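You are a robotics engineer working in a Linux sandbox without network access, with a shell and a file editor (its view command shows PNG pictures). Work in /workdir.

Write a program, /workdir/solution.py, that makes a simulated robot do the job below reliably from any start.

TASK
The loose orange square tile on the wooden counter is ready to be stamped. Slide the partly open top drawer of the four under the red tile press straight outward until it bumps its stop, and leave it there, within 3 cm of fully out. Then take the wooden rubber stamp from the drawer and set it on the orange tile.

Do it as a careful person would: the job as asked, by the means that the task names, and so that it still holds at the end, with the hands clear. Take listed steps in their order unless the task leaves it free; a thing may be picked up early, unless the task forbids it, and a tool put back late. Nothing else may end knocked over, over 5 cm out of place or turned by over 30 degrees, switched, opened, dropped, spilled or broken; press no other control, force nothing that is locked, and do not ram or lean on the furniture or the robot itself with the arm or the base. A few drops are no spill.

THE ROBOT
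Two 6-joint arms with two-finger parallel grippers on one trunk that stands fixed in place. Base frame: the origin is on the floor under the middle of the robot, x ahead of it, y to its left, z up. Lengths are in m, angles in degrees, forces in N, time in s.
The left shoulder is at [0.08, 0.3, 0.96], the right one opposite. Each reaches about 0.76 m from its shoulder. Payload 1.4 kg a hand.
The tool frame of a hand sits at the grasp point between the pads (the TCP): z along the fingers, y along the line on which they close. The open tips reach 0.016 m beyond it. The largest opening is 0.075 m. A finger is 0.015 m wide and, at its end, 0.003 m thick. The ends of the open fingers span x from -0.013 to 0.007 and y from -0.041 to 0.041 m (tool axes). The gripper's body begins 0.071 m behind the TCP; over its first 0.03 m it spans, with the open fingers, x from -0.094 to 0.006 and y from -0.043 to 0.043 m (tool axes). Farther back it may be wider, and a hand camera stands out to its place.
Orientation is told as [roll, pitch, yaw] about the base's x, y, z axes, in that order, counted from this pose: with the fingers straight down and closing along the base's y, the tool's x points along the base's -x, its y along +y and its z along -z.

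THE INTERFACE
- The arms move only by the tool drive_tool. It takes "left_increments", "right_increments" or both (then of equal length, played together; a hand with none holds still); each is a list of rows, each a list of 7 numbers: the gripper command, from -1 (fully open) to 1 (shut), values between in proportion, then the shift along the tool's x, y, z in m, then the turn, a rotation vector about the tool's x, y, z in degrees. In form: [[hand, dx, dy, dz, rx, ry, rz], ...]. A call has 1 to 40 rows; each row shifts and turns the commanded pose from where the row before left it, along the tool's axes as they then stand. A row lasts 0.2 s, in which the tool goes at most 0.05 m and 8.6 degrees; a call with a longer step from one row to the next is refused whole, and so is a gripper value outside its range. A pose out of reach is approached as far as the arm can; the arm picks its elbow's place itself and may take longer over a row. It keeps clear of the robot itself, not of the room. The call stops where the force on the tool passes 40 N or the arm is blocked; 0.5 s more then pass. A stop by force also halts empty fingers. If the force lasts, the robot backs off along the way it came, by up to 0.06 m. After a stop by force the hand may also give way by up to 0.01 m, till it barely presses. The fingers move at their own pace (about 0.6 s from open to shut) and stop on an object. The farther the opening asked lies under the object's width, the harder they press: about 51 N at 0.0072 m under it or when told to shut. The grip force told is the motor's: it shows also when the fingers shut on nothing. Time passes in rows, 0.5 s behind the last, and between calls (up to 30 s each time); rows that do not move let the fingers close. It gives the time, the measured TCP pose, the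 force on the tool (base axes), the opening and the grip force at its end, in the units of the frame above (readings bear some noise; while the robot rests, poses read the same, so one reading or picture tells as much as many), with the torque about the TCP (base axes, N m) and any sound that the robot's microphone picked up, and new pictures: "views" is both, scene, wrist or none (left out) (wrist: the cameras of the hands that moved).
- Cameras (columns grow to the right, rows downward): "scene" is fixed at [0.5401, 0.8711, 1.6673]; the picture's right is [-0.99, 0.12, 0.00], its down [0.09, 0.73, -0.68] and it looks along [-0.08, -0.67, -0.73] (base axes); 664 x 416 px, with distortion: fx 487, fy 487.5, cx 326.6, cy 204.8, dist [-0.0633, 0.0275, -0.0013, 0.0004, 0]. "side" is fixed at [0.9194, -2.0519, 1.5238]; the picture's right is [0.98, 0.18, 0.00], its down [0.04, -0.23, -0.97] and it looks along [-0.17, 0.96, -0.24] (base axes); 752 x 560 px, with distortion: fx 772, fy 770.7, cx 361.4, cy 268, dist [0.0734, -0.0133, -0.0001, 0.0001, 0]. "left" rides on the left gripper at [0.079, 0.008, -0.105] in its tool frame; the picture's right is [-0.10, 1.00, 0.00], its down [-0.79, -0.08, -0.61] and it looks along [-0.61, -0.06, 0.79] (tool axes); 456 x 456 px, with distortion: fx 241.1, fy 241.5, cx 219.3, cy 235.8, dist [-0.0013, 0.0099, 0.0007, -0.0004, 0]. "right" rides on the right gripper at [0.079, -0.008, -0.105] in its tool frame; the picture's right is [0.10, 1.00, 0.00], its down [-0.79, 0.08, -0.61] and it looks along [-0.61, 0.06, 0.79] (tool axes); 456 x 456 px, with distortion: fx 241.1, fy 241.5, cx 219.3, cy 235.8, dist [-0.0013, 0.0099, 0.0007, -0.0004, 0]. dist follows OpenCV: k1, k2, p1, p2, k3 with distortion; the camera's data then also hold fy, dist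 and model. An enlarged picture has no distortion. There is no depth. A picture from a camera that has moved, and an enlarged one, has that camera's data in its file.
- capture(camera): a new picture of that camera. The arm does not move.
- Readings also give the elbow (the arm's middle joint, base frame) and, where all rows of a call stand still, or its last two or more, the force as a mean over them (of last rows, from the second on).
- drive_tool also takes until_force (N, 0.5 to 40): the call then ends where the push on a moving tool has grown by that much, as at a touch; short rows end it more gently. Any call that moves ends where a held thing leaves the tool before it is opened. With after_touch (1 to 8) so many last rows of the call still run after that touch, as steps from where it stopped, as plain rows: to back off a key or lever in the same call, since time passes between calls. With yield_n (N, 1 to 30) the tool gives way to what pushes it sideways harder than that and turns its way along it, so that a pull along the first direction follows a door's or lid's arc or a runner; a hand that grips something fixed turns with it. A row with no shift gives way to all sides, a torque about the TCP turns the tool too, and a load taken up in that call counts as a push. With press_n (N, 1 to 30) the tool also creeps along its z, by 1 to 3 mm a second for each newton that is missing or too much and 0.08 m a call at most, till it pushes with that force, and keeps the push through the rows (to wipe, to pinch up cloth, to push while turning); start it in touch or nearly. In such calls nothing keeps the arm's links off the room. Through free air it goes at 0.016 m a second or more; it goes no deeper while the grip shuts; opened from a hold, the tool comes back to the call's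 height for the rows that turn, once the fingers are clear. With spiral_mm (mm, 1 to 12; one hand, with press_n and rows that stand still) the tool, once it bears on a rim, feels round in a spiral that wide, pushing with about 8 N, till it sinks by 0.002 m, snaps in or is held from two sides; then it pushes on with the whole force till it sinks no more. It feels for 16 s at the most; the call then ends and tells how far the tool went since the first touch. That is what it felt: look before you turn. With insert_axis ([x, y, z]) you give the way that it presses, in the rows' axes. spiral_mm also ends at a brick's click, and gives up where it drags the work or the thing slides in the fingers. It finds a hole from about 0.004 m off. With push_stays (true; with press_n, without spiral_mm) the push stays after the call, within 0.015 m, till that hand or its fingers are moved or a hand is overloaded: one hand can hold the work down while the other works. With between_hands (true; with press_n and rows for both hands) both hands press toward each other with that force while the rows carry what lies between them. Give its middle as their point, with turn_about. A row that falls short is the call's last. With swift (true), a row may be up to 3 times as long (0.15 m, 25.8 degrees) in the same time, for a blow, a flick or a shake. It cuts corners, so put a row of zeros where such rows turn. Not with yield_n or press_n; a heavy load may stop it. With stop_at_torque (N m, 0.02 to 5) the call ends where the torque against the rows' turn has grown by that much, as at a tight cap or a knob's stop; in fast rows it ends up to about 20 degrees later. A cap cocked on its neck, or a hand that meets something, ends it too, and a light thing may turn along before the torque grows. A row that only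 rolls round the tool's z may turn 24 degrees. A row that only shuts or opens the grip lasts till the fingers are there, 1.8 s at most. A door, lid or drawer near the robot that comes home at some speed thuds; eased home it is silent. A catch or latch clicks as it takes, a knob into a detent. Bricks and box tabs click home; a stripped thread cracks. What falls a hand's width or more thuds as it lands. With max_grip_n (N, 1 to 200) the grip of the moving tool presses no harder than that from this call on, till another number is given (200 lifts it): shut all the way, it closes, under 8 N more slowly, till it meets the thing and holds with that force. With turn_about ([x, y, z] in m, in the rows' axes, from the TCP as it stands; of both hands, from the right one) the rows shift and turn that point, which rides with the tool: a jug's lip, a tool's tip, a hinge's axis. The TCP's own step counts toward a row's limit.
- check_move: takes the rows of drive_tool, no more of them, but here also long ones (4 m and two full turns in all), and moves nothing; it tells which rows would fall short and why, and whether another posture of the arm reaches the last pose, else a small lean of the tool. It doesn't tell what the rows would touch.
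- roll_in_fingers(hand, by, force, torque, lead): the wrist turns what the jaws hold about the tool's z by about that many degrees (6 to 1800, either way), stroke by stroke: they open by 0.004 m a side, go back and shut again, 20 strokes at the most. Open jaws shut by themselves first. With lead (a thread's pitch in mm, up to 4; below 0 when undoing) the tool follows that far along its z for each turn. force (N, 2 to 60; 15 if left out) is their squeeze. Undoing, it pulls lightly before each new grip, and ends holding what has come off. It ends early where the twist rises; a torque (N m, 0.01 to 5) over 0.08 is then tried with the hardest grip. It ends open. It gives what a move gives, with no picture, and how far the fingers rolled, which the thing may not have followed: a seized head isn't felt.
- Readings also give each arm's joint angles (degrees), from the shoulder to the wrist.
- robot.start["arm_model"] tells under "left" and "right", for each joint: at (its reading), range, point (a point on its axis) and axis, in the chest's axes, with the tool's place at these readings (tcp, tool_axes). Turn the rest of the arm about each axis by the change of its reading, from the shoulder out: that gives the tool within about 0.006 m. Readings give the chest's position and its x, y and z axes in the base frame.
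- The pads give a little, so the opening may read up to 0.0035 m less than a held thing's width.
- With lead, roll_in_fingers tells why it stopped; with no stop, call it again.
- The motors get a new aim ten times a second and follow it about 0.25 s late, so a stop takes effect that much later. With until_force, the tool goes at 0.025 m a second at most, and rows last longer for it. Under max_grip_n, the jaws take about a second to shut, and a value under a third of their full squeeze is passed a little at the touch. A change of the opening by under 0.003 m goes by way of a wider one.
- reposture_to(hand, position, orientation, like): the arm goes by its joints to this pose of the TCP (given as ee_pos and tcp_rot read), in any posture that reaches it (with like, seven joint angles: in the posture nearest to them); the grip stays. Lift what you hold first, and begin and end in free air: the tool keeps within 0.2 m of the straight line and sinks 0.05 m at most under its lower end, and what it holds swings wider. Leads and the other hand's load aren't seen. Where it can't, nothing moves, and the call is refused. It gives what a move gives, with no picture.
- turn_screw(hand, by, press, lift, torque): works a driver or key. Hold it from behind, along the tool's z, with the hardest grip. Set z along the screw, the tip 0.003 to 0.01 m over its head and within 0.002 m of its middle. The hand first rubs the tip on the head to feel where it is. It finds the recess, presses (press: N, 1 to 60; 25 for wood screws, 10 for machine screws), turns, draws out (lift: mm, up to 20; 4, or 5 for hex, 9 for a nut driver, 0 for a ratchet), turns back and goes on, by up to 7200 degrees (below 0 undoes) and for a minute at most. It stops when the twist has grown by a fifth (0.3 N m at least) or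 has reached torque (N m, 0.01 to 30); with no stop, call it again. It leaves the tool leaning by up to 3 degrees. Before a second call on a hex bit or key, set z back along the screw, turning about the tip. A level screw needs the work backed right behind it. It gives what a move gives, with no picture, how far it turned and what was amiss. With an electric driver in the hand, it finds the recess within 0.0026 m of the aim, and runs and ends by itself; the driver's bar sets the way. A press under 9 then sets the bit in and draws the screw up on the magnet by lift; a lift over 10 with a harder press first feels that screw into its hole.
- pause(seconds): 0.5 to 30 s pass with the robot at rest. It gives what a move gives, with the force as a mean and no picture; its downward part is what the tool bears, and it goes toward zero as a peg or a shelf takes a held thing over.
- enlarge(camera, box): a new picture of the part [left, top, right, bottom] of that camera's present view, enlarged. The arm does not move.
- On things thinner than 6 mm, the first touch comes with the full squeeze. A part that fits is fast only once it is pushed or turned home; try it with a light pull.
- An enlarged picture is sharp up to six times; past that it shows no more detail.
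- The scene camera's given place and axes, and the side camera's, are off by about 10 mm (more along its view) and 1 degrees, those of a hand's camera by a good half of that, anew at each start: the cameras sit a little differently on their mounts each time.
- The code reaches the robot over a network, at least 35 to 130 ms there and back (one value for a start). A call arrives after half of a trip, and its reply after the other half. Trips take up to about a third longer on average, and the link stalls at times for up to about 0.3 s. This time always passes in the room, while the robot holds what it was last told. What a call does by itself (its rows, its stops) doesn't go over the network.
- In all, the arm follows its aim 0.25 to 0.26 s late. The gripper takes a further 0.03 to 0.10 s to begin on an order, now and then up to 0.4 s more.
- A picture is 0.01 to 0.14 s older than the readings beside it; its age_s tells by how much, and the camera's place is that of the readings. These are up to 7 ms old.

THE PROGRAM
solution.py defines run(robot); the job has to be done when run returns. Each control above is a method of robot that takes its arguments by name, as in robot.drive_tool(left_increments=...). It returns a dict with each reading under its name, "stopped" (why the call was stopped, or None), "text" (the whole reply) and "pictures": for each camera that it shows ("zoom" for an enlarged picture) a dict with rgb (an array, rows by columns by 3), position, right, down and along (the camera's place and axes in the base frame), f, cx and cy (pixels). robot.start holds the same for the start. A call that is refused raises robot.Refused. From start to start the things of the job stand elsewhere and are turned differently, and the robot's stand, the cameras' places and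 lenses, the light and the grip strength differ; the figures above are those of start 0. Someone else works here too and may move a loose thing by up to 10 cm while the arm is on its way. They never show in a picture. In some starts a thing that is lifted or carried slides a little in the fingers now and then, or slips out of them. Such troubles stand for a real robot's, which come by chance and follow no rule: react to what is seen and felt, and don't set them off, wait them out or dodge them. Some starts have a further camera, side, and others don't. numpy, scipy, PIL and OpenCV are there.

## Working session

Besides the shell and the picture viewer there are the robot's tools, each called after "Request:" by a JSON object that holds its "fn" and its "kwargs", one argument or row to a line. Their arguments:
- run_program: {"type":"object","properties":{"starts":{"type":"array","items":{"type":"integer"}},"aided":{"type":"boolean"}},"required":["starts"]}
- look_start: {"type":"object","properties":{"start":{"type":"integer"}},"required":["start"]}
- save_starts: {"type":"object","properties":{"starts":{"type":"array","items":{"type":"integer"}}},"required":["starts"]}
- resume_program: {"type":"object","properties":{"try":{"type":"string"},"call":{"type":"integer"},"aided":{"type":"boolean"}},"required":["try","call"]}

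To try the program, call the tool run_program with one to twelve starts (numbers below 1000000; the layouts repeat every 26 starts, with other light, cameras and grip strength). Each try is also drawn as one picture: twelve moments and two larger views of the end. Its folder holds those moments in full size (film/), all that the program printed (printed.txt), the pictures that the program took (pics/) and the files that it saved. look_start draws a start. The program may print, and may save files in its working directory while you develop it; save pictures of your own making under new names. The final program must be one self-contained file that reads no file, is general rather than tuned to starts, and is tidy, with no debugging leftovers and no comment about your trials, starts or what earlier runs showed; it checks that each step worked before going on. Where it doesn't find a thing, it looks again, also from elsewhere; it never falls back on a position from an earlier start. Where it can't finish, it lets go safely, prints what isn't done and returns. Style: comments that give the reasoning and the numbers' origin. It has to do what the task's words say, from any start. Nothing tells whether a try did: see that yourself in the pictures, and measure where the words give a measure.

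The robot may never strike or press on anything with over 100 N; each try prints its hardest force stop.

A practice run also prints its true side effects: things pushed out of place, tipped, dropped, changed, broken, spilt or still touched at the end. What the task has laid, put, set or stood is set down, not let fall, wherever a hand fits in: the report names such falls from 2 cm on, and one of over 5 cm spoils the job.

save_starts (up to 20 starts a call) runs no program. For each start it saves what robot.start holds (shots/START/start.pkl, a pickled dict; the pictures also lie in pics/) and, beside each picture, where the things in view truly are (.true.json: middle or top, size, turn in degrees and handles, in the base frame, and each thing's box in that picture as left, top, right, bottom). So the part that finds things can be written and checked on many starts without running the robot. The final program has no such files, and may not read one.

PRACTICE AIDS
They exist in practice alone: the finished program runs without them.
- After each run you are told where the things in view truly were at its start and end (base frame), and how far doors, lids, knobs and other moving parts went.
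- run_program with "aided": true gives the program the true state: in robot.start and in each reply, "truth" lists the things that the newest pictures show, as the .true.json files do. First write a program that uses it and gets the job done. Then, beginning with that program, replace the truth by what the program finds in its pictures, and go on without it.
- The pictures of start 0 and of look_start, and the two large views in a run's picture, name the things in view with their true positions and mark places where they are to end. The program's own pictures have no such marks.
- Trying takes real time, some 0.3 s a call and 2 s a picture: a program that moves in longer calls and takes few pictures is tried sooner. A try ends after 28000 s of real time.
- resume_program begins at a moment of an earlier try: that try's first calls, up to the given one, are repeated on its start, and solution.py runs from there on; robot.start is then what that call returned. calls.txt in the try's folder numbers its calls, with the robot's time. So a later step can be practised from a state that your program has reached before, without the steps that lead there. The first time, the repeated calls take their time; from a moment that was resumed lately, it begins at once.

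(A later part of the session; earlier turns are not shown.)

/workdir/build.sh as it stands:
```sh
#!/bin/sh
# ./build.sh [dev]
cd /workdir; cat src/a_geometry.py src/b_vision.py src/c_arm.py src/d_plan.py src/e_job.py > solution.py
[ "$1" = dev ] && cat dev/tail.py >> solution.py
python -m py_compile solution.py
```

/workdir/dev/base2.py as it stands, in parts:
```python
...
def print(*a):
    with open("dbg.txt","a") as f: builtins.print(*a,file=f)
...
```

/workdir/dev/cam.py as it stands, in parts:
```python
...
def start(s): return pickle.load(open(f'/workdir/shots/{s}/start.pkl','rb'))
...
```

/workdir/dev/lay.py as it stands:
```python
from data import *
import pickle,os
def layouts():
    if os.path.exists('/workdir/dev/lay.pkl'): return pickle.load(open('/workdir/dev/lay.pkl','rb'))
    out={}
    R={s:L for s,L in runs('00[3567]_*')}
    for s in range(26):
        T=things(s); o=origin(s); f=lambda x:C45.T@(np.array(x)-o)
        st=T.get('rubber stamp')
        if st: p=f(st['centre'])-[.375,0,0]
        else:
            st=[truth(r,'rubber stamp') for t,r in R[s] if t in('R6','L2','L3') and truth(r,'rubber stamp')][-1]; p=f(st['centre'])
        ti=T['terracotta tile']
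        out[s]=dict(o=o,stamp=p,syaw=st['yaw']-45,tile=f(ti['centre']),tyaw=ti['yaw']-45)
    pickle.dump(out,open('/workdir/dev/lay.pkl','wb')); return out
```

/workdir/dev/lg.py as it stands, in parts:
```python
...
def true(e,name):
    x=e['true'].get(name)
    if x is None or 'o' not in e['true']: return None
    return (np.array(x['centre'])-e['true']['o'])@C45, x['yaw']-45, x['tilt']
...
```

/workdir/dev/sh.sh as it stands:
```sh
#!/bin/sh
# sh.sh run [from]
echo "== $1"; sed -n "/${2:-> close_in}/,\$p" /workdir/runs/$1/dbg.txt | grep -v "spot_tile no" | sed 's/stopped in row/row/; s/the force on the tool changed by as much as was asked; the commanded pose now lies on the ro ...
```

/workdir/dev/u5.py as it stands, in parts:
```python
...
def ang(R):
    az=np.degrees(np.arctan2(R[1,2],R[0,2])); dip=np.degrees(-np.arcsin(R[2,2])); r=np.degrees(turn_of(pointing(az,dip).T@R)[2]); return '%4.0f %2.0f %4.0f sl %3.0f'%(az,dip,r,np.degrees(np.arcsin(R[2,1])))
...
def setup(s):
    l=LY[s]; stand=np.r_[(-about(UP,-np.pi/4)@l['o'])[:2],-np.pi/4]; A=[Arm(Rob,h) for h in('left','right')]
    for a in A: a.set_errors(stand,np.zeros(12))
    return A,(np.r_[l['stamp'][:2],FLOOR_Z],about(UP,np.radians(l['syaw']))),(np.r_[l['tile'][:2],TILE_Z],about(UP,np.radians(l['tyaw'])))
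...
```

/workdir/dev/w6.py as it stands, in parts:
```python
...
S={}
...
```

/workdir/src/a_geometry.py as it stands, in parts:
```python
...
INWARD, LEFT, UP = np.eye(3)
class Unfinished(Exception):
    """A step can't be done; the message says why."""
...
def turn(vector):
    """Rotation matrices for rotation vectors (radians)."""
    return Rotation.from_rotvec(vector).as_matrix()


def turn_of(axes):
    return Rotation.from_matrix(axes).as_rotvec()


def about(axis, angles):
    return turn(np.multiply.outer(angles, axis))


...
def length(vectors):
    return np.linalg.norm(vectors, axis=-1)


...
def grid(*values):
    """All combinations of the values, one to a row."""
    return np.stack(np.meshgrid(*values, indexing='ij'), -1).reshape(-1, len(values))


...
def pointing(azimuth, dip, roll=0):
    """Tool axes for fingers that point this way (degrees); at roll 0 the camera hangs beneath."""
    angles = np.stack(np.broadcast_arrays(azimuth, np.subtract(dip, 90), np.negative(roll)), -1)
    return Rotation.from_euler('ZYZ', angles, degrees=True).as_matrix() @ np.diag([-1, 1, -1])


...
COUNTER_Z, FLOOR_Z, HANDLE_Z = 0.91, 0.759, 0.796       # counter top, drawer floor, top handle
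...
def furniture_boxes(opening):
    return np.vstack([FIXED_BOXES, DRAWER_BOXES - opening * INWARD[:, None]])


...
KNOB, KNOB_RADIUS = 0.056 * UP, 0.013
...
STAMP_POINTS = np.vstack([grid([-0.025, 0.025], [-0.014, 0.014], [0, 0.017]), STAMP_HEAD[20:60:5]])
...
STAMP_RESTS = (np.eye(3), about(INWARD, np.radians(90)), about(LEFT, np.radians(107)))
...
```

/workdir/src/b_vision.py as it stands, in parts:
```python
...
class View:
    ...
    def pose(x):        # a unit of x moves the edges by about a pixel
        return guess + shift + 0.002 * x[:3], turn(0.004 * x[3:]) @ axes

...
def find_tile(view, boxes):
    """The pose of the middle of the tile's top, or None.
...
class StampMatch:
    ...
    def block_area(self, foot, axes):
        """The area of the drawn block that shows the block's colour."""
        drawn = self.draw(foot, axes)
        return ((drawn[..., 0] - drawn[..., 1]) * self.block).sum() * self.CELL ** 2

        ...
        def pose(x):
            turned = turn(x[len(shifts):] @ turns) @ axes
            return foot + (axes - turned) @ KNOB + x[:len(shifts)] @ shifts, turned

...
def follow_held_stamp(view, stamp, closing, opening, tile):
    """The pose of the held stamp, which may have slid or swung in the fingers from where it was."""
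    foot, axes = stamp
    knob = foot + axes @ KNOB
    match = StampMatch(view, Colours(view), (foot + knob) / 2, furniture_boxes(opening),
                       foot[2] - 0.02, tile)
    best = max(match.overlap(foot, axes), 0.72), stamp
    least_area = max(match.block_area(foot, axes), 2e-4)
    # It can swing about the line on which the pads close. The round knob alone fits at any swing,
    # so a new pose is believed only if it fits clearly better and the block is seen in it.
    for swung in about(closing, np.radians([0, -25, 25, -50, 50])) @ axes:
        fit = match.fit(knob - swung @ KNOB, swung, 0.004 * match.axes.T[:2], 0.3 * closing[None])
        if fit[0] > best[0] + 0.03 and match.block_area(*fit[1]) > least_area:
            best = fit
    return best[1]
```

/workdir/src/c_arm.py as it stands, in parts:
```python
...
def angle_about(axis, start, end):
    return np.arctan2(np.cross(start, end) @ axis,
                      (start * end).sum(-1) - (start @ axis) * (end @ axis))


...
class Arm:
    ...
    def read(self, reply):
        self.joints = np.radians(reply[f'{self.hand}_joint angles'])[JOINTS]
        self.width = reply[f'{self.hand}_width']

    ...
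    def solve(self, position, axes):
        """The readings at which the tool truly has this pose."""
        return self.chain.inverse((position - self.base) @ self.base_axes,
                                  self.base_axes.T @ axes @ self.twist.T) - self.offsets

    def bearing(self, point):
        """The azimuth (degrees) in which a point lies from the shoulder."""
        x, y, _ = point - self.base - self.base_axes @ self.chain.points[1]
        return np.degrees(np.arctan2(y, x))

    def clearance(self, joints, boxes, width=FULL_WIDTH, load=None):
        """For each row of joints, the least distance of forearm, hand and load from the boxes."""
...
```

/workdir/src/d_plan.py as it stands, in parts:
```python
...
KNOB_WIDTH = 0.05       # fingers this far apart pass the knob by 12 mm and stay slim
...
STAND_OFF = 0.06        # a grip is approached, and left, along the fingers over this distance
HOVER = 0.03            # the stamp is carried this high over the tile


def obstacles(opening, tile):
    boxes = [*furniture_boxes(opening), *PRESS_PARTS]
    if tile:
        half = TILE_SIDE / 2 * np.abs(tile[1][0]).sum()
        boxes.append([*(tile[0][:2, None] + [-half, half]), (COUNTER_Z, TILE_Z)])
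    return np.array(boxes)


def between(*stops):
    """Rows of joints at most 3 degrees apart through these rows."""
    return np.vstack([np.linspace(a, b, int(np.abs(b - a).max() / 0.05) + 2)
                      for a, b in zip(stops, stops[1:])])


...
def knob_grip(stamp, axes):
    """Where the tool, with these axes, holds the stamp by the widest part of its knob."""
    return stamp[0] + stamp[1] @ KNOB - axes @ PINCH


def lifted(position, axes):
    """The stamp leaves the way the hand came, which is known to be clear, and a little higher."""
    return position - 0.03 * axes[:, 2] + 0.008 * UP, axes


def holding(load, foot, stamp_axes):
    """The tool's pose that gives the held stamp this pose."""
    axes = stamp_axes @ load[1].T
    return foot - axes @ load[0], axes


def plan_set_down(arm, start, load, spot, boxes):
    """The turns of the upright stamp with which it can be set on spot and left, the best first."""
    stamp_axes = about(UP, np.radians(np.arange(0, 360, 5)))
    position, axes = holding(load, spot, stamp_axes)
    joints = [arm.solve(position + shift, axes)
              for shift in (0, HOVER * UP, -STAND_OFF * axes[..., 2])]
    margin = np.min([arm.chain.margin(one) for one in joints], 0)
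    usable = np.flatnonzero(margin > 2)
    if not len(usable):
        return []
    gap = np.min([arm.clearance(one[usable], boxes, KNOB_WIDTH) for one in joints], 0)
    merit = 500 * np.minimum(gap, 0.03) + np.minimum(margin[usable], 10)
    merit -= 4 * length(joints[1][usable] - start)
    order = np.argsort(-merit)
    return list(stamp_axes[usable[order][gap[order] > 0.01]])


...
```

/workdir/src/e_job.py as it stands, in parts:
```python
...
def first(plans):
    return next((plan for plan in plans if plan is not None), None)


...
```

```bash
cd /workdir && cp src/d_plan.py dev/d_old.py && cp src/e_job.py dev/e_old.py && python - <<'E'
p='src/d_plan.py'; s=open(p).read()
old=s[s.index("def plan_set_down("):]
new='''def standing_places(arm, tile):
    """The stamp upright in the tile's middle or, for an arm at full stretch, nearer the robot.

    A place is where the stamp's foot goes, with all the axes that the stamp may have there. It
    stays wholly on the tile up to 26 mm from the middle.
    """
    away = about(UP, np.radians(arm.bearing(tile[0]))) @ INWARD
    return [(tile[0] - shift * away, SPINS) for shift in (0, 0.012, 0.022)]


def turning_places(arm, stamp, tile):
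    """Places for a lying stamp from which it is easier to stand up, the best first.

    The hand has to come from the knob's end for that, so the knob should point at the arm.
    """
    foot, axes = stamp
    if axes[2, 2] > 0.9:
        return []
    away = about(UP, np.radians(arm.bearing(foot))) @ INWARD
    turned = SPINS @ axes
    askew = np.degrees(np.abs(angle_about(UP, turned[..., 2], -away)))
    spots = [tile[0] + 0.02 * away]
    if foot[2] < COUNTER_Z:
        # In the open part of the drawer the hand has room to turn.
        spots.insert(0, np.array([-0.08, np.clip(foot[1], 0, 0.1), FLOOR_Z]))
    height = -(STAMP_POINTS @ axes[2]).min()
    return [(spot + height * UP, turned[askew < limit]) for limit in (20, 60, 100) for spot in spots
            if limit == 20 or limit < askew[0] - 20]


def plan_set_down(arm, start, load, place, boxes):
    """The stamp's axes with which it can be set down in this place and left, the best first."""
    position, axes = holding(load, *place)
    joints = [arm.solve(position + shift, axes)
              for shift in (0, HOVER * UP, -STAND_OFF * axes[..., 2])]
    margin = np.min([arm.chain.margin(one) for one in joints], 0)
    usable = np.flatnonzero((margin > 2) & (axes[:, 2, 2] < -0.3))
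    if not len(usable):
        return []
    gap = np.min([arm.clearance(one[usable], boxes, KNOB_WIDTH) for one in joints], 0)
    merit = 500 * np.minimum(gap, 0.03) + np.minimum(margin[usable], 10)
    merit -= 4 * length(joints[1][usable] - start)
    order = np.argsort(-merit)
    return list(place[1][usable[order][gap[order] > LEAST_GAP]])


def plan_carry(arm, start, load, place, boxes):
    """A way from the joints start to just over the place, or None.

    The stamp comes out from under the counter first, then rises, and crosses the counter low. So
    it is never far over the drawer or the counter, and never over the floor.
    """
    position, axes = arm.pose(start)
    foot, stamp_axes, spot = position + axes @ load[0], axes @ load[1], place[0]
    for goal_axes in plan_set_down(arm, start, load, place, boxes)[:6]:
        needed = min(0.012, arm.clearance(start[None], boxes, 2 * KNOB_RADIUS, load)[0] - 0.003)
        hover = holding(load, spot + HOVER * UP, goal_axes)
        swing = turn_of(goal_axes @ stamp_axes.T)
        for out, share, extra in grid([0.07, 0.11, 0.15], [0.6, 0.2, 1], [0, 0.03]):
            front = np.r_[min(foot[0], -out) if foot[2] < COUNTER_Z - 0.04 else foot[0], foot[1:]]
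            above = np.r_[front[:2], max(spot[2] + HOVER, foot[2]) + extra]
            if foot[2] < spot[2] - 0.05:
                above[1] += share * (np.clip(spot[1], -0.16, 0.16) - foot[1])
            stops = [holding(load, front, stamp_axes),
                     holding(load, above, turn(share * swing) @ stamp_axes), hover]
            stops = np.clip([arm.solve(*stop) for stop in stops],
                            arm.chain.low + 0.02, arm.chain.high - 0.02)
            path = between(start, *stops)
            # The stamp is never tipped by much more than it has to be.
            tilt = np.arccos(np.clip((arm.pose(path)[1] @ load[1])[:, 2] @ goal_axes[2], -1, 1))
            if (tilt.max() < tilt[0] + 0.4
                    and arm.clearance(path, boxes, 2 * KNOB_RADIUS, load).min() > needed):
                return path
    return None


def knob_grips(arm, stamp, boxes):
    """Tool axes with which the knob can be approached and gripped, the best first.

    The gripper's body stands out 94 mm on one side and the camera 100 mm on the other. Under the
    counter's edge that often leaves only grips with the camera on top and the fingers closing on
    a slant, so all directions are tried.
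    """
    axes = pointing(*grid(np.arange(0, 360, 5), np.arange(20, 86, 5), np.arange(0, 360, 7.5)).T)
    slant = np.degrees(np.arcsin(np.minimum(np.abs(axes[..., 1] @ stamp[1][:, 2]), 1)))
    axes, slant = axes[slant < 35], slant[slant < 35]
    position = knob_grip(stamp, axes)
    joints = [arm.solve(position - back * axes[..., 2], axes) for back in (0, STAND_OFF)]
    margin = np.min([arm.chain.margin(one) for one in joints], 0)
    usable = np.flatnonzero((margin > 2) & (length(joints[0] - joints[1]) < 1.5))
    if not len(usable):
        return []
    gap = np.min([arm.clearance(one[usable], boxes, KNOB_WIDTH) for one in joints], 0)
    # A millimetre of room, up to 22, is worth as much as 2.5 degrees less slant.
    merit = 1000 * np.minimum(gap, 0.022) + 0.5 * np.minimum(margin[usable], 10) - 0.4 * slant[usable]
    order = np.argsort(-merit)
    return axes[usable[order][gap[order] > LEAST_GAP]]


def plan_grip(arm, stamp, places, boxes):
    """The first of the places that the stamp can be brought to, and the best tool axes for that."""
    grips = {}
    for axes in knob_grips(arm, stamp, boxes):
        # Grips that differ only by a turn about the knob are all set down the same way.
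        grips.setdefault(tuple(np.round(20 * stamp[1][:, 2] @ axes)), axes)
    for place, axes in product(places, grips.values()):
        position = knob_grip(stamp, axes)
        load = (stamp[0] - position) @ axes, axes.T @ stamp[1]
        if plan_carry(arm, arm.solve(*lifted(position, axes)), load, place, boxes) is not None:
            return place, axes
    raise Unfinished('the stamp is out of reach')
'''
s=s.replace(old,new)
s=s.replace("HOVER = 0.03            # the stamp is carried this high over the tile\n","HOVER = 0.03            # the stamp is carried this high over the tile\nLEAST_GAP = 0.006       # twice the calibrated arm's usual error\nSPINS = about(UP, np.radians(np.arange(0, 360, 5)))\n")
open(p,'w').write(s)
E
./build.sh; cd dev; cat > u9.py <<'E'
from u5 import *
import pickle
ok=0; D=pickle.load(open(f'lying{sys.argv[1]}.pkl','rb'))
for s,st,_ in D:
    (L,R),_,tile=setup(s); B=obstacles(.475,tile); t=time.time()
    az=lambda st:(np.degrees(np.arctan2(st[1][1,2],st[1][0,2]))-L.bearing(st[0])+180)%360-180
    txt='%2d %s az %4.0f rest %.1f'%(s,(st[0]+st[1]@KNOB).round(2),az(st),st[1][2,2])
    for step in range(4):
        try: place,ax=plan_grip(L,st,standing_places(L,tile)[:-1]+turning_places(L,st,tile),B)
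        except Unfinished: txt+=' FAIL%d'%len(knob_grips(L,st,B)); break
        p=knob_grip(st,ax); load=(st[0]-p)@ax,ax.T@st[1]; path=plan_carry(L,L.solve(*lifted(p,ax)),load,place,B)
        st=place[0],L.pose(path[-1])[1]@load[1]
        if st[1][2,2]>.9: txt+=' | up'; ok+=1; break
        txt+=' | %s z%.2f az %.0f'%(ang(ax)[:12],st[0][2],az(st))
    else: txt+=' LOOP'
    print(txt,'%.0fs'%(time.time()-t),flush=True)
print('ok',ok,len(D))
E
(OMP_NUM_THREADS=1 timeout 550 python u9.py 1 > o1.txt & OMP_NUM_THREADS=1 timeout 550 python u9.py 2 > o2.txt; wait); cat o1.txt o2.txt | grep -E "FAIL|LOOP|ok"; cat o1.txt o2.txt | wc -l
```

```text
 0 [-0.06  0.07  0.77] az -174 rest -0.3 |  -35 45   -0 z0.79 az -169 |  -55 80   -0 z0.79 az -179 |  -65 80   -0 z0.79 az -179 |  -65 80   -0 z0.79 az -179 LOOP 2s
 1 [-0.07  0.09  0.77] az  138 rest 0.0 |  -95 80   15 z0.77 az 162 |  -85 80   -0 z0.77 az 162 |  -85 80   -0 z0.77 az 162 |  -85 80   -0 z0.77 az 162 LOOP 3s
 2 [-0.05 -0.04  0.77] az -163 rest 0.0 FAIL0 1s
 3 [-0.19  0.12  0.77] az   92 rest -0.3 | -155 80   15 z0.79 az 166 |  -75 75    0 z0.79 az 166 |  -75 75    0 z0.79 az 166 |  -75 75    0 z0.79 az 166 LOOP 4s
 3 [-0.13  0.1   0.77] az  -48 rest 0.0 FAIL45 1s
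 4 [-0.07  0.07  0.77] az  -23 rest -0.3 FAIL0 1s
 5 [-0.09  0.1   0.77] az  144 rest -0.3 | -105 80   -0 z0.79 az 161 |  -85 80   -0 z0.79 az 161 |  -85 80   -0 z0.79 az 161 |  -85 80   -0 z0.79 az 161 LOOP 3s
 6 [-0.09  0.03  0.77] az  -66 rest 0.0 FAIL13 1s
 7 [0.03 0.16 0.92] az  -48 rest 0.0 FAIL115 2s
 7 [0.08 0.16 0.94] az  -41 rest 0.0 FAIL726 3s
 8 [-0.09  0.06  0.77] az   81 rest 0.0 FAIL36 1s
 8 [-0.08  0.06  0.77] az  -57 rest 0.0 FAIL0 1s
 9 [-0.03  0.16  0.77] az  140 rest 0.0 FAIL0 1s
12 [-0.06  0.1   0.77] az    7 rest 0.0 FAIL3 1s
13 [-0.06  0.06  0.77] az   38 rest 0.0 FAIL26 1s
14 [0.13 0.15 0.94] az   45 rest 0.0 FAIL12 1s
15 [0.07 0.14 0.92] az  -26 rest 0.0 FAIL0 1s
16 [0.06 0.15 0.92] az  -41 rest 0.0 FAIL19 1s
17 [0.09 0.2  0.94] az   74 rest 0.0 FAIL47 1s
18 [-0.02  0.04  0.77] az   59 rest 0.0 FAIL0 1s
19 [-0.02  0.03  0.77] az  -75 rest 0.0 FAIL0 1s
19 [-0.03  0.07  0.77] az   56 rest 0.0 FAIL3 1s
20 [-0.01  0.15  0.77] az   80 rest 0.0 FAIL0 2s
21 [-0.18  0.12  0.77] az   32 rest -0.3 FAIL223 3s
22 [0.   0.06 0.77] az   79 rest 0.0 FAIL0 1s
24 [-0.06  0.09  0.77] az   72 rest 0.0 FAIL11 1s
25 [-0.08  0.11  0.77] az   -2 rest 0.0 FAIL1 1s
25 [-0.08 -0.02  0.77] az  135 rest 0.0 FAIL0 0s
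ok 24 52
 0 [-0.01 -0.01  0.77] az   87 rest 0.0 FAIL0 1s
 1 [-0.    0.07  0.77] az  -32 rest -0.3 FAIL0 1s
 3 [-0.22  0.04  0.77] az  -22 rest 0.0 FAIL40 1s
 3 [-0.04  0.16  0.77] az  131 rest 0.0 FAIL0 1s
 4 [-0.04  0.04  0.77] az  -31 rest 0.0 FAIL0 1s
 4 [-0.03  0.04  0.77] az -114 rest 0.0 FAIL0 1s
 5 [-0.06  0.01  0.77] az   43 rest -0.3 FAIL16 1s
 8 [0.05 0.15 0.92] az  -14 rest 0.0 FAIL76 1s
 8 [0.04 0.18 0.92] az   84 rest 0.0 FAIL57 1s
10 [0.1  0.21 0.94] az   22 rest 0.0 |  -65 40    0 z0.94 az 78 FAIL4 2s
10 [0.1  0.21 0.94] az   80 rest 0.0 FAIL41 1s
11 [-0.07  0.18  0.77] az   56 rest 0.0 FAIL6 2s
12 [-0.12  0.15  0.77] az   30 rest -0.3 FAIL45 2s
12 [-0.11  0.19  0.77] az   85 rest 0.0 FAIL0 2s
13 [-0.09  0.06  0.77] az  -65 rest 0.0 FAIL0 1s
13 [0.02 0.15 0.94] az   -7 rest 0.0 |  -85 45   -0 z0.94 az 77 FAIL8 3s
14 [-0.02  0.1   0.77] az  -41 rest 0.0 FAIL0 1s
15 [-0.03  0.11  0.77] az   77 rest 0.0 FAIL0 1s
15 [-0.04  0.09  0.77] az   83 rest -0.3 FAIL0 1s
17 [-0.03  0.1   0.77] az  125 rest 0.0 FAIL0 1s
18 [-0.08  0.11  0.77] az   91 rest 0.0 |   -5 45   -0 z0.77 az 117 FAIL8 3s
19 [-0.02  0.08  0.77] az  -36 rest 0.0 FAIL0 1s
19 [0.1  0.18 0.92] az   81 rest -0.3 FAIL0 1s
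22 [-0.05  0.07  0.77] az   92 rest -0.3 FAIL4 1s
22 [-0.05  0.02  0.77] az   13 rest 0.0 FAIL0 1s
23 [-0.13  0.19  0.77] az -143 rest 0.0 FAIL0 2s
23 [-0.02  0.15  0.77] az  121 rest 0.0 FAIL0 2s
25 [-0.09  0.03  0.77] az  -50 rest -0.3 FAIL0 1s
25 [0.02 0.17 0.77] az   89 rest 0.0 FAIL0 1s
ok 23 52
106
```

```bash
cd /workdir/runs && python - <<'E'
import glob,re,numpy as np
for f in sorted(glob.glob('01[124]_*/dbg.txt')):
    t=open(f).read(); pre=t.split('> carry')[0]
    P=np.array([[float(x) for x in m.split()] for m in re.findall(r'spot_stamp True.*?mid \[(.*?)\]',pre)])
    T=np.array([[float(x) for x in m.split()] for m in re.findall(r'spot_tile \[(.*?)\]',t)])
    W=re.findall(r'open_to l (\S+)',t)[:1]+re.findall(r' w (\S+)',t)[:2]
    tr=re.findall(r'haul.*?mid \[(.*?)\] tilt (\d+).*?TRUE \[(.*?)\].*?tilt (\d+)',t)[:2]
    d=[(int(1000*np.linalg.norm(np.array(a.split(),float)-np.array(c.split(),float))),b,e) for a,b,c,e in tr]
    print(f[:12],'stamp spread',int(np.ptp(P,axis=0).max()*1000),'tile',int(np.ptp(T,axis=0).max()*1000),W,d)
E
```

```text
011_start11/ stamp spread 105 tile 7 ['0.0254', '0.0254', '0.0254'] [(5, '0', '2'), (4, '1', '2')]
011_start15/ stamp spread 5 tile 7 ['0.0252', '0.0252', '0.0257'] [(4, '1', '0'), (2, '3', '1')]
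011_start2/d stamp spread 4 tile 10 ['0.0253', '0.0253', '0.0253'] [(4, '2', '1'), (4, '1', '2')]
011_start25/ stamp spread 7 tile 5 ['0.0251', '0.0251', '0.0251'] [(3, '15', '17'), (3, '2', '4')]
011_start4/d stamp spread 7 tile 9 ['0.0242', '0.0241', '0.0241'] [(1, '5', '6'), (3, '2', '4')]
011_start8/d stamp spread 5 tile 4 ['0.0247', '0.0247', '0.0246'] [(5, '9', '6'), (4, '1', '11')]
012_start26/ stamp spread 5 tile 2 ['0.0254', '0.0254', '0.0254'] [(3, '1', '1'), (6, '2', '1')]
012_start27/ stamp spread 4 tile 8 ['0.0253', '0.0253', '0.0253'] [(2, '0', '1'), (3, '2', '1')]
012_start29/ stamp spread 9 tile 5 ['0.0250', '0.0250', '0.0250'] [(6, '4', '1'), (3, '1', '3')]
012_start31/ stamp spread 6 tile 37 ['0.0251', '0.0251', '0.0251'] [(3, '1', '2'), (7, '1', '1')]
012_start32/ stamp spread 6 tile 3 ['0.0259', '0.0259', '0.0259'] [(3, '3', '1'), (3, '0', '2')]
012_start41/ stamp spread 12 tile 4 ['0.0258', '0.0258', '0.0258'] [(6, '1', '1'), (3, '2', '2')]
014_start111 stamp spread 10 tile 4 ['0.0259', '0.0259', '0.0259'] []
014_start114 stamp spread 4 tile 3 ['0.0250', '0.0250', '0.0250'] []
014_start116 stamp spread 5 tile 5 ['0.0257', '0.0257', '0.0257'] []
014_start117 stamp spread 11 tile 3 ['0.0223', '0.0223', '0.0223'] []
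014_start118 stamp spread 5 tile 5 ['0.0251', '0.0251', '0.0251'] []
014_start120 stamp spread 5 tile 8 ['0.0256', '0.0256', '0.0256'] []
014_start121 stamp spread 6 tile 4 ['0.0251', '0.0251', '0.0251'] []
014_start122 stamp spread 6 tile 5 ['0.0251', '0.0257', '0.0257'] []
014_start123 stamp spread 4 tile 11 ['0.0249', '0.0249', '0.0252'] []
014_start124 stamp spread 4 tile 2 ['0.0255', '0.0255', '0.0255'] []
014_start125 stamp spread 5 tile 5 ['0.0254', '0.0254', '0.0254'] []
014_start126 stamp spread 5 tile 5 ['0.0254', '0.0254', '0.0254'] []
```

```bash
cd /workdir && grep -E "spot_stamp|haul" runs/011_start11/dbg.txt | cut -c1-140 | head -8; grep -E "spot_stamp|haul|open_to l|plan_grip" runs/011_start8/dbg.txt | cut -c1-150 | head -12;  dev/sh.sh 014_start122 | tail -16
```

```text
 48.1  spot_stamp True ov 0.70 mid [0.02  0.231 0.778] tilt 107 yaw 51 TRUE [-0.084  0.172  0.795] yaw 64.0 tilt 0 
 51.1   spot_stamp True ov 0.81 mid [-0.083  0.169  0.794] tilt 0 yaw 71 TRUE [-0.084  0.172  0.795] yaw 64.0 tilt 0 
 60.2   spot_stamp True ov 0.87 mid [-0.085  0.174  0.794] tilt 0 yaw 65 TRUE [-0.084  0.172  0.795] yaw 64.0 tilt 0 
 62.2   spot_stamp True ov 0.85 mid [-0.083  0.172  0.794] tilt 0 yaw 66 TRUE [-0.084  0.172  0.795] yaw 64.0 tilt 0 
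 68.8  haul tile False w 0.0254 ov 0.88 mid [-0.111  0.168  0.819] tilt 0 yaw 67 TRUE [-0.106  0.165  0.819] yaw 65.0 tilt 2 
 77.9   haul tile True w 0.0254 ov 0.82 mid [0.188 0.199 0.984] tilt 1 yaw 39 TRUE [0.186 0.202 0.987] yaw 38.0 tilt 2 
 90.6   spot_stamp False ov 0.65  TRUE [0.197 0.212 0.956] yaw 38.0 tilt 0 
 94.9   spot_stamp False ov 0.00  TRUE [0.197 0.212 0.956] yaw 38.0 tilt 0 
 48.7  spot_stamp True ov 0.81 mid [-0.007 -0.005  0.794] tilt 0 yaw 102 TRUE [-0.012 -0.004  0.795] yaw 100.0 tilt 0 
 53.5   spot_stamp True ov 0.90 mid [-0.012 -0.008  0.794] tilt 0 yaw 99 TRUE [-0.012 -0.004  0.795] yaw 100.0 tilt 0 
 55.7   plan_grip az -36 dip 45 roll 142 slant 25 gap 0.019 q [  27.   76.   39.   24.  114. -114.] 
 65.3   spot_stamp True ov 0.84 mid [-0.011 -0.004  0.794] tilt 0 yaw 92 TRUE [-0.012 -0.004  0.795] yaw 100.0 tilt 0 
 68.4   spot_stamp True ov 0.83 mid [-0.011 -0.003  0.794] tilt 0 yaw 86 TRUE [-0.012 -0.004  0.795] yaw 100.0 tilt 0 
 71.9  open_to l 0.0247 at [-0.01  -0.002  0.821] az -36 dip 45 roll 143 slant 25 
 74.8  haul tile False w 0.0247 ov 0.93 mid [-0.031  0.018  0.81 ] tilt 9 yaw 92 TRUE [-0.026  0.017  0.811] yaw 101.0 tilt 6 
 85.0   haul tile True w 0.0246 ov 0.74 mid [0.173 0.209 0.997] tilt 1 yaw 125 TRUE [0.175 0.213 0.995] yaw 132.0 tilt 11 
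106.3   spot_stamp False ov 0.68  TRUE [0.196 0.216 0.956] yaw 127.0 tilt 0 
110.3   spot_stamp False ov 0.00  TRUE [0.196 0.216 0.956] yaw 127.0 tilt 0 
112.9   spot_stamp False ov 0.00  TRUE [0.196 0.216 0.956] yaw 127.0 tilt 0 
116.1   spot_stamp False ov 0.00  TRUE [0.196 0.216 0.956] yaw 127.0 tilt 0 
 87.5 look l #54 fit 0.66 d [0 1 0] mm 0.1 deg op 
 87.5 haul tile False w 0.0257 ov 0.89 mid [-0.094 0.032 0.82 ] tilt 6 yaw 57 
 87.5 > carry
 96.3 look l #58 fit 0.52 d [-1 0 -1] mm 0.3 deg op 
 96.3 spot_tile [0.066 0.202 0.921] 
 96.3 haul tile True w 0.0257 ov 0.74 mid [0.07 0.198 0.988] tilt 0 yaw 75 (1.1s)
 96.3 > lower
 98.9 settle l err [-0.4 0.2 -2.3] mm 0.6 deg 
102.7 touch_down -> [0.063 0.203 0.977] F [6.4, 0.0, 3.9] | time_s: 102.7 left_ee_pos: [0.6172, 0.3675, 0.9832] left_tcp_rot: [4.8, -52.7, 18.0] left_
103.8 > put_back
103.8 > leave_stamp
108.2 > seek_stamp
111.4 look l #67 fit 0.59 d [0 1 1] mm 0.5 deg op 
111.4 spot_tile [0.07 0.2 0.921] 
111.4 spot_stamp True ov 0.89 mid [0.071 0.199 0.956] tilt 0 yaw 73 
113.5 look r #69 fit 0.61 d [0 0 0] mm 0.1 deg op 0.474 
```

```bash
cd /workdir && sed -i 's/0.3 \* closing\[None\])/0.3 * np.eye(3))/; s/# It can swing about the line on which the pads close. The round knob alone fits at any swing,/# It swings most easily about the line on which the pads close. The round knob fits at any swing,/' src/b_vision.py && cd dev && cat > x7.py <<'E'
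from w6 import *
for run in sys.argv[1:]:
    L=load(run); txt=run[4:]
    for c,e in L.items():
        if e['load'] is None or e['hand']!='left': continue
        v=e['v']; p,R=e['pose']; exp=(p+R@e['load'][0],R@e['load'][1]); t=find_tile(v,furniture_boxes(e['opening'])) or e['tile']
        r=follow_held_stamp(v,exp,R[:,1],e['opening'],t); tr=true(e,'rubber stamp'); tilt=lambda s:np.degrees(np.arccos(min(1,s[1][2,2])))
        m=S['all'][-1][2]
        txt+=' | #%d exp %.0f new %.0f true %s area %.1f>%.1f'%(c,tilt(exp),tilt(r),tr and tr[2],1e4*m.block_area(*exp),1e4*m.block_area(*r))
    print(txt[:230],flush=True)
E
(OMP_NUM_THREADS=1 python x7.py 011_start{2,4,8,11,15,25} 012_start{26,27,29,32,41} > o1.txt & OMP_NUM_THREADS=1 python x7.py 014_start{111,114,116,117,118,120,121,122,123,124,125,126} > o2.txt; wait); cat o1.txt o2.txt | cut -c1-150
```

```text
start2 | #37 exp 1 new 1 true 1 area 0.2>0.2 | #40 exp 1 new 1 true 2 area 0.6>0.6 | #73 exp 0 new 7 true 0 area 5.9>6.1 | #76 exp 1 new 1 true 3 area
start4 | #41 exp 2 new 2 true 6 area 0.7>0.7 | #44 exp 2 new 2 true 4 area 1.2>1.2
start8 | #39 exp 2 new 2 true 6 area 0.0>0.0 | #42 exp 1 new 1 true 11 area 0.0>0.0
start11 | #36 exp 0 new 0 true 2 area 7.8>7.8 | #39 exp 1 new 1 true 2 area 7.9>7.9
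start15 | #39 exp 1 new 1 true 0 area 7.3>7.3 | #58 exp 1 new 3 true 1 area 6.5>7.5 | #83 exp 0 new 4 true 3 area 5.5>7.3 | #101 exp 1 new 1 true 1 ar
start25 | #37 exp 2 new 14 true 17 area 3.7>7.1 | #40 exp 2 new 2 true 4 area 7.7>7.7
start26 | #42 exp 1 new 1 true 1 area 1.4>1.4 | #45 exp 1 new 1 true 1 area 2.0>2.0
start27 | #38 exp 2 new 0 true 1 area 5.2>6.9 | #41 exp 2 new 2 true 1 area 7.6>7.6
start29 | #37 exp 1 new 4 true 1 area 7.7>8.3 | #40 exp 1 new 1 true 3 area 8.2>8.2
start32 | #36 exp 1 new 3 true 1 area 7.6>8.1 | #39 exp 0 new 0 true 2 area 8.4>8.4
start41 | #37 exp 2 new 1 true 1 area 5.7>6.3 | #40 exp 2 new 2 true 2 area 6.4>6.4
start111 | #49 exp 1 new 1 true None area 7.1>7.1 | #53 exp 1 new 1 true None area 7.4>7.4
start114 | #53 exp 1 new 7 true None area 7.6>8.0 | #57 exp 1 new 1 true None area 7.9>7.9
start116 | #50 exp 1 new 5 true None area 7.0>7.3 | #54 exp 0 new 0 true None area 7.6>7.6
start117 | #56 exp 1 new 1 true None area 0.0>0.0 | #60 exp 1 new 1 true None area 0.0>0.0
start118 | #54 exp 1 new 4 true None area 7.9>8.0 | #58 exp 1 new 1 true None area 8.1>8.1
start120 | #55 exp 1 new 1 true None area 8.9>8.9 | #59 exp 1 new 1 true None area 8.5>8.5
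start121 | #52 exp 2 new 2 true None area 1.1>1.1 | #56 exp 1 new 1 true None area 1.4>1.4
start122 | #54 exp 1 new 6 true None area 7.9>8.6 | #58 exp 0 new 0 true None area 8.6>8.6
start123 | #50 exp 1 new 1 true None area 7.7>7.7 | #54 exp 2 new 2 true None area 7.9>8.0
start124 | #51 exp 1 new 2 true None area 2.0>2.0 | #55 exp 1 new 1 true None area 1.3>1.3
start125 | #50 exp 0 new 0 true None area 9.0>9.0 | #54 exp 0 new 0 true None area 9.1>9.1 | #58 exp 1 new 1 true None area 9.1>9.1 | #62 exp 1 new 1 
start126 | #50 exp 1 new 5 true None area 5.4>7.2 | #54 exp 0 new 0 true None area 6.7>6.7
```

```bash
cd /workdir/dev; cat > u10.py <<'E'
from u5 import *
for s in map(int,sys.argv[1:]):
    (L,R),_,tile=setup(s); B=obstacles(.475,tile); txt='%2d'%s
    for spot in ([-.08,.05,FLOOR_Z],[-.14,.05,FLOOR_Z],tile[0]):
        spot=np.array(spot); txt+=' | '
        for az in range(0,360,20):
            ax=about(UP,np.radians(L.bearing(spot)+az+90))@STAMP_RESTS[1]
            try: plan_grip(L,(spot+.014*UP,ax),standing_places(L,tile)[:1],B); txt+='#'
            except Unfinished: txt+='.' if len(knob_grips(L,(spot+.014*UP,ax),B)) else '_'
    print(txt,flush=True)
E
(OMP_NUM_THREADS=1 timeout 550 python u10.py 0 1 2 3 4 5 > o1.txt & OMP_NUM_THREADS=1 timeout 550 python u10.py 8 11 13 15 21 22 > o2.txt; wait); cat o1.txt o2.txt
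```

```text
 0 | ..___....######... | ..........#####... | .....#########....
 1 | ..___....######... | ..........#####... | ....##########....
 2 | .____._..#####.... | ..........#####... | .....##########...
 3 | _________#####__._ | .........#####.... | ..___#########.._.
 4 | .____.__.#####.... | ..........#####... | .....#########....
 5 | ..___....######... | ..........#####... | .....#########....
 8 | .____.__.#####.... | ..........#####... | ..___########..__.
11 | ..___....######... | ..........#####... | .._._########.__..
13 | .____.__.#####.... | ..........#####... | .....#########....
15 | _________#..._____ | _________####_____ | _.____.###.....___
21 | _________#####__._ | .........#####.... | ..___#########....
22 | ._______.#####.... | .........######... | ......########....
```

```bash
cd /workdir && python - <<'E'
p='src/d_plan.py'; s=open(p).read()
old=s[s.index("def turning_places("):s.index("def plan_set_down(")]
new='''def turning_places(arm, stamp, tile):
    """Places for a lying stamp from which it is easier to stand up, the best first.

    The hand has to come from the knob's end for that. So the stamp should lie on its long side,
    with the knob pointing out of the drawer or, on the tile, at the arm.
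    """
    foot, axes = stamp
    if axes[2, 2] > 0.9:
        return []
    toward_arm = about(UP, np.radians(arm.bearing(tile[0]))) @ -INWARD
    spots = [(tile[0] - 0.02 * toward_arm, toward_arm)]
    if foot[2] < COUNTER_Z:
        # 0.1 m before the counter's edge the hand has room to turn.
        spots.insert(0, (np.array([-0.1, 0.05, FLOOR_Z]), -INWARD))
    # Either long side may be the lower one.
    lying = np.vstack([SPINS @ STAMP_RESTS[1], SPINS @ STAMP_RESTS[1].T])
    places = []
    for limit, (spot, way) in product((20, 45, 70, 95, 120), spots):
        askew = np.degrees(np.abs(angle_about(UP, np.vstack([axes[:, 2], lying[..., 2]]), way)))
        if limit == 20 or limit < askew[0] - 15:
            places.append((spot + 0.014 * UP, lying[askew[1:] < limit]))
    return places


'''
s=s.replace(old,new)
s=s.replace("    axes, slant = axes[slant < 35], slant[slant < 35]\n","""    # On a steeper slant the fingers push the stamp round, which only a lying one may be.
    usable = slant < (35 if stamp[1][2, 2] > 0.9 else 55)
    axes, slant = axes[usable], slant[usable]
""")
open(p,'w').write(s)
E
./build.sh; cd dev; (OMP_NUM_THREADS=1 timeout 570 python u9.py 1 > o1.txt & OMP_NUM_THREADS=1 timeout 570 python u9.py 2 > o2.txt; wait); cat o1.txt o2.txt | grep -E "FAIL|LOOP|ok" | cut -c1-130; cat o1.txt o2.txt | wc -l
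```

```text
 0 [-0.06  0.07  0.77] az -174 rest -0.3 FAIL22 2s
 2 [-0.05 -0.04  0.77] az -163 rest 0.0 FAIL0 1s
 3 [-0.19  0.12  0.77] az   92 rest -0.3 FAIL979 10s
 3 [-0.13  0.1   0.77] az  -48 rest 0.0 FAIL60 2s
 4 [-0.07  0.07  0.77] az  -23 rest -0.3 FAIL5 2s
 5 [-0.09  0.1   0.77] az  144 rest -0.3 FAIL382 4s
 9 [-0.03  0.16  0.77] az  140 rest 0.0 FAIL1 2s
12 [-0.06  0.1   0.77] az    7 rest 0.0 FAIL8 2s
14 [-0.12  0.06  0.77] az  -50 rest -0.3 FAIL106 3s
15 [0.07 0.14 0.92] az  -26 rest 0.0 FAIL0 1s
16 [0.06 0.15 0.92] az  -41 rest 0.0 FAIL19 2s
18 [-0.02  0.04  0.77] az   59 rest 0.0 FAIL0 1s
19 [-0.02  0.03  0.77] az  -75 rest 0.0 FAIL0 1s
19 [-0.03  0.07  0.77] az   56 rest 0.0 FAIL3 2s
20 [-0.01  0.15  0.77] az   80 rest 0.0 FAIL0 3s
21 [-0.18  0.12  0.77] az   32 rest -0.3 FAIL639 7s
22 [0.   0.06 0.77] az   79 rest 0.0 FAIL0 1s
24 [-0.06  0.09  0.77] az   72 rest 0.0 FAIL11 2s
25 [-0.08  0.11  0.77] az   -2 rest 0.0 FAIL8 1s
25 [-0.08 -0.02  0.77] az  135 rest 0.0 FAIL0 0s
ok 32 52
 0 [-0.01 -0.01  0.77] az   87 rest 0.0 FAIL0 1s
 1 [-0.    0.07  0.77] az  -32 rest -0.3 FAIL0 2s
 2 [-0.08  0.02  0.77] az -104 rest -0.3 FAIL13 2s
 3 [-0.22  0.04  0.77] az  -22 rest 0.0 FAIL93 3s
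 3 [-0.04  0.16  0.77] az  131 rest 0.0 FAIL4 2s
 4 [-0.04  0.04  0.77] az  -31 rest 0.0 FAIL0 1s
 4 [-0.03  0.04  0.77] az -114 rest 0.0 FAIL0 1s
 5 [-0.06  0.01  0.77] az   43 rest -0.3 FAIL16 2s
12 [-0.12  0.15  0.77] az   30 rest -0.3 FAIL108 4s
12 [-0.11  0.19  0.77] az   85 rest 0.0 FAIL0 3s
14 [-0.02  0.1   0.77] az  -41 rest 0.0 FAIL0 2s
15 [-0.03  0.11  0.77] az   77 rest 0.0 FAIL0 1s
15 [-0.04  0.09  0.77] az   83 rest -0.3 FAIL0 1s
17 [-0.03  0.1   0.77] az  125 rest 0.0 FAIL2 2s
19 [-0.02  0.08  0.77] az  -36 rest 0.0 FAIL0 2s
19 [0.1  0.18 0.92] az   81 rest -0.3 FAIL2 2s
22 [-0.05  0.07  0.77] az   92 rest -0.3 FAIL7 2s
22 [-0.05  0.02  0.77] az   13 rest 0.0 FAIL0 1s
23 [-0.13  0.19  0.77] az -143 rest 0.0 FAIL35 3s
23 [-0.02  0.15  0.77] az  121 rest 0.0 FAIL0 3s
25 [-0.09  0.03  0.77] az  -50 rest -0.3 FAIL0 1s
25 [0.02 0.17 0.77] az   89 rest 0.0 FAIL0 1s
ok 30 52
106
```

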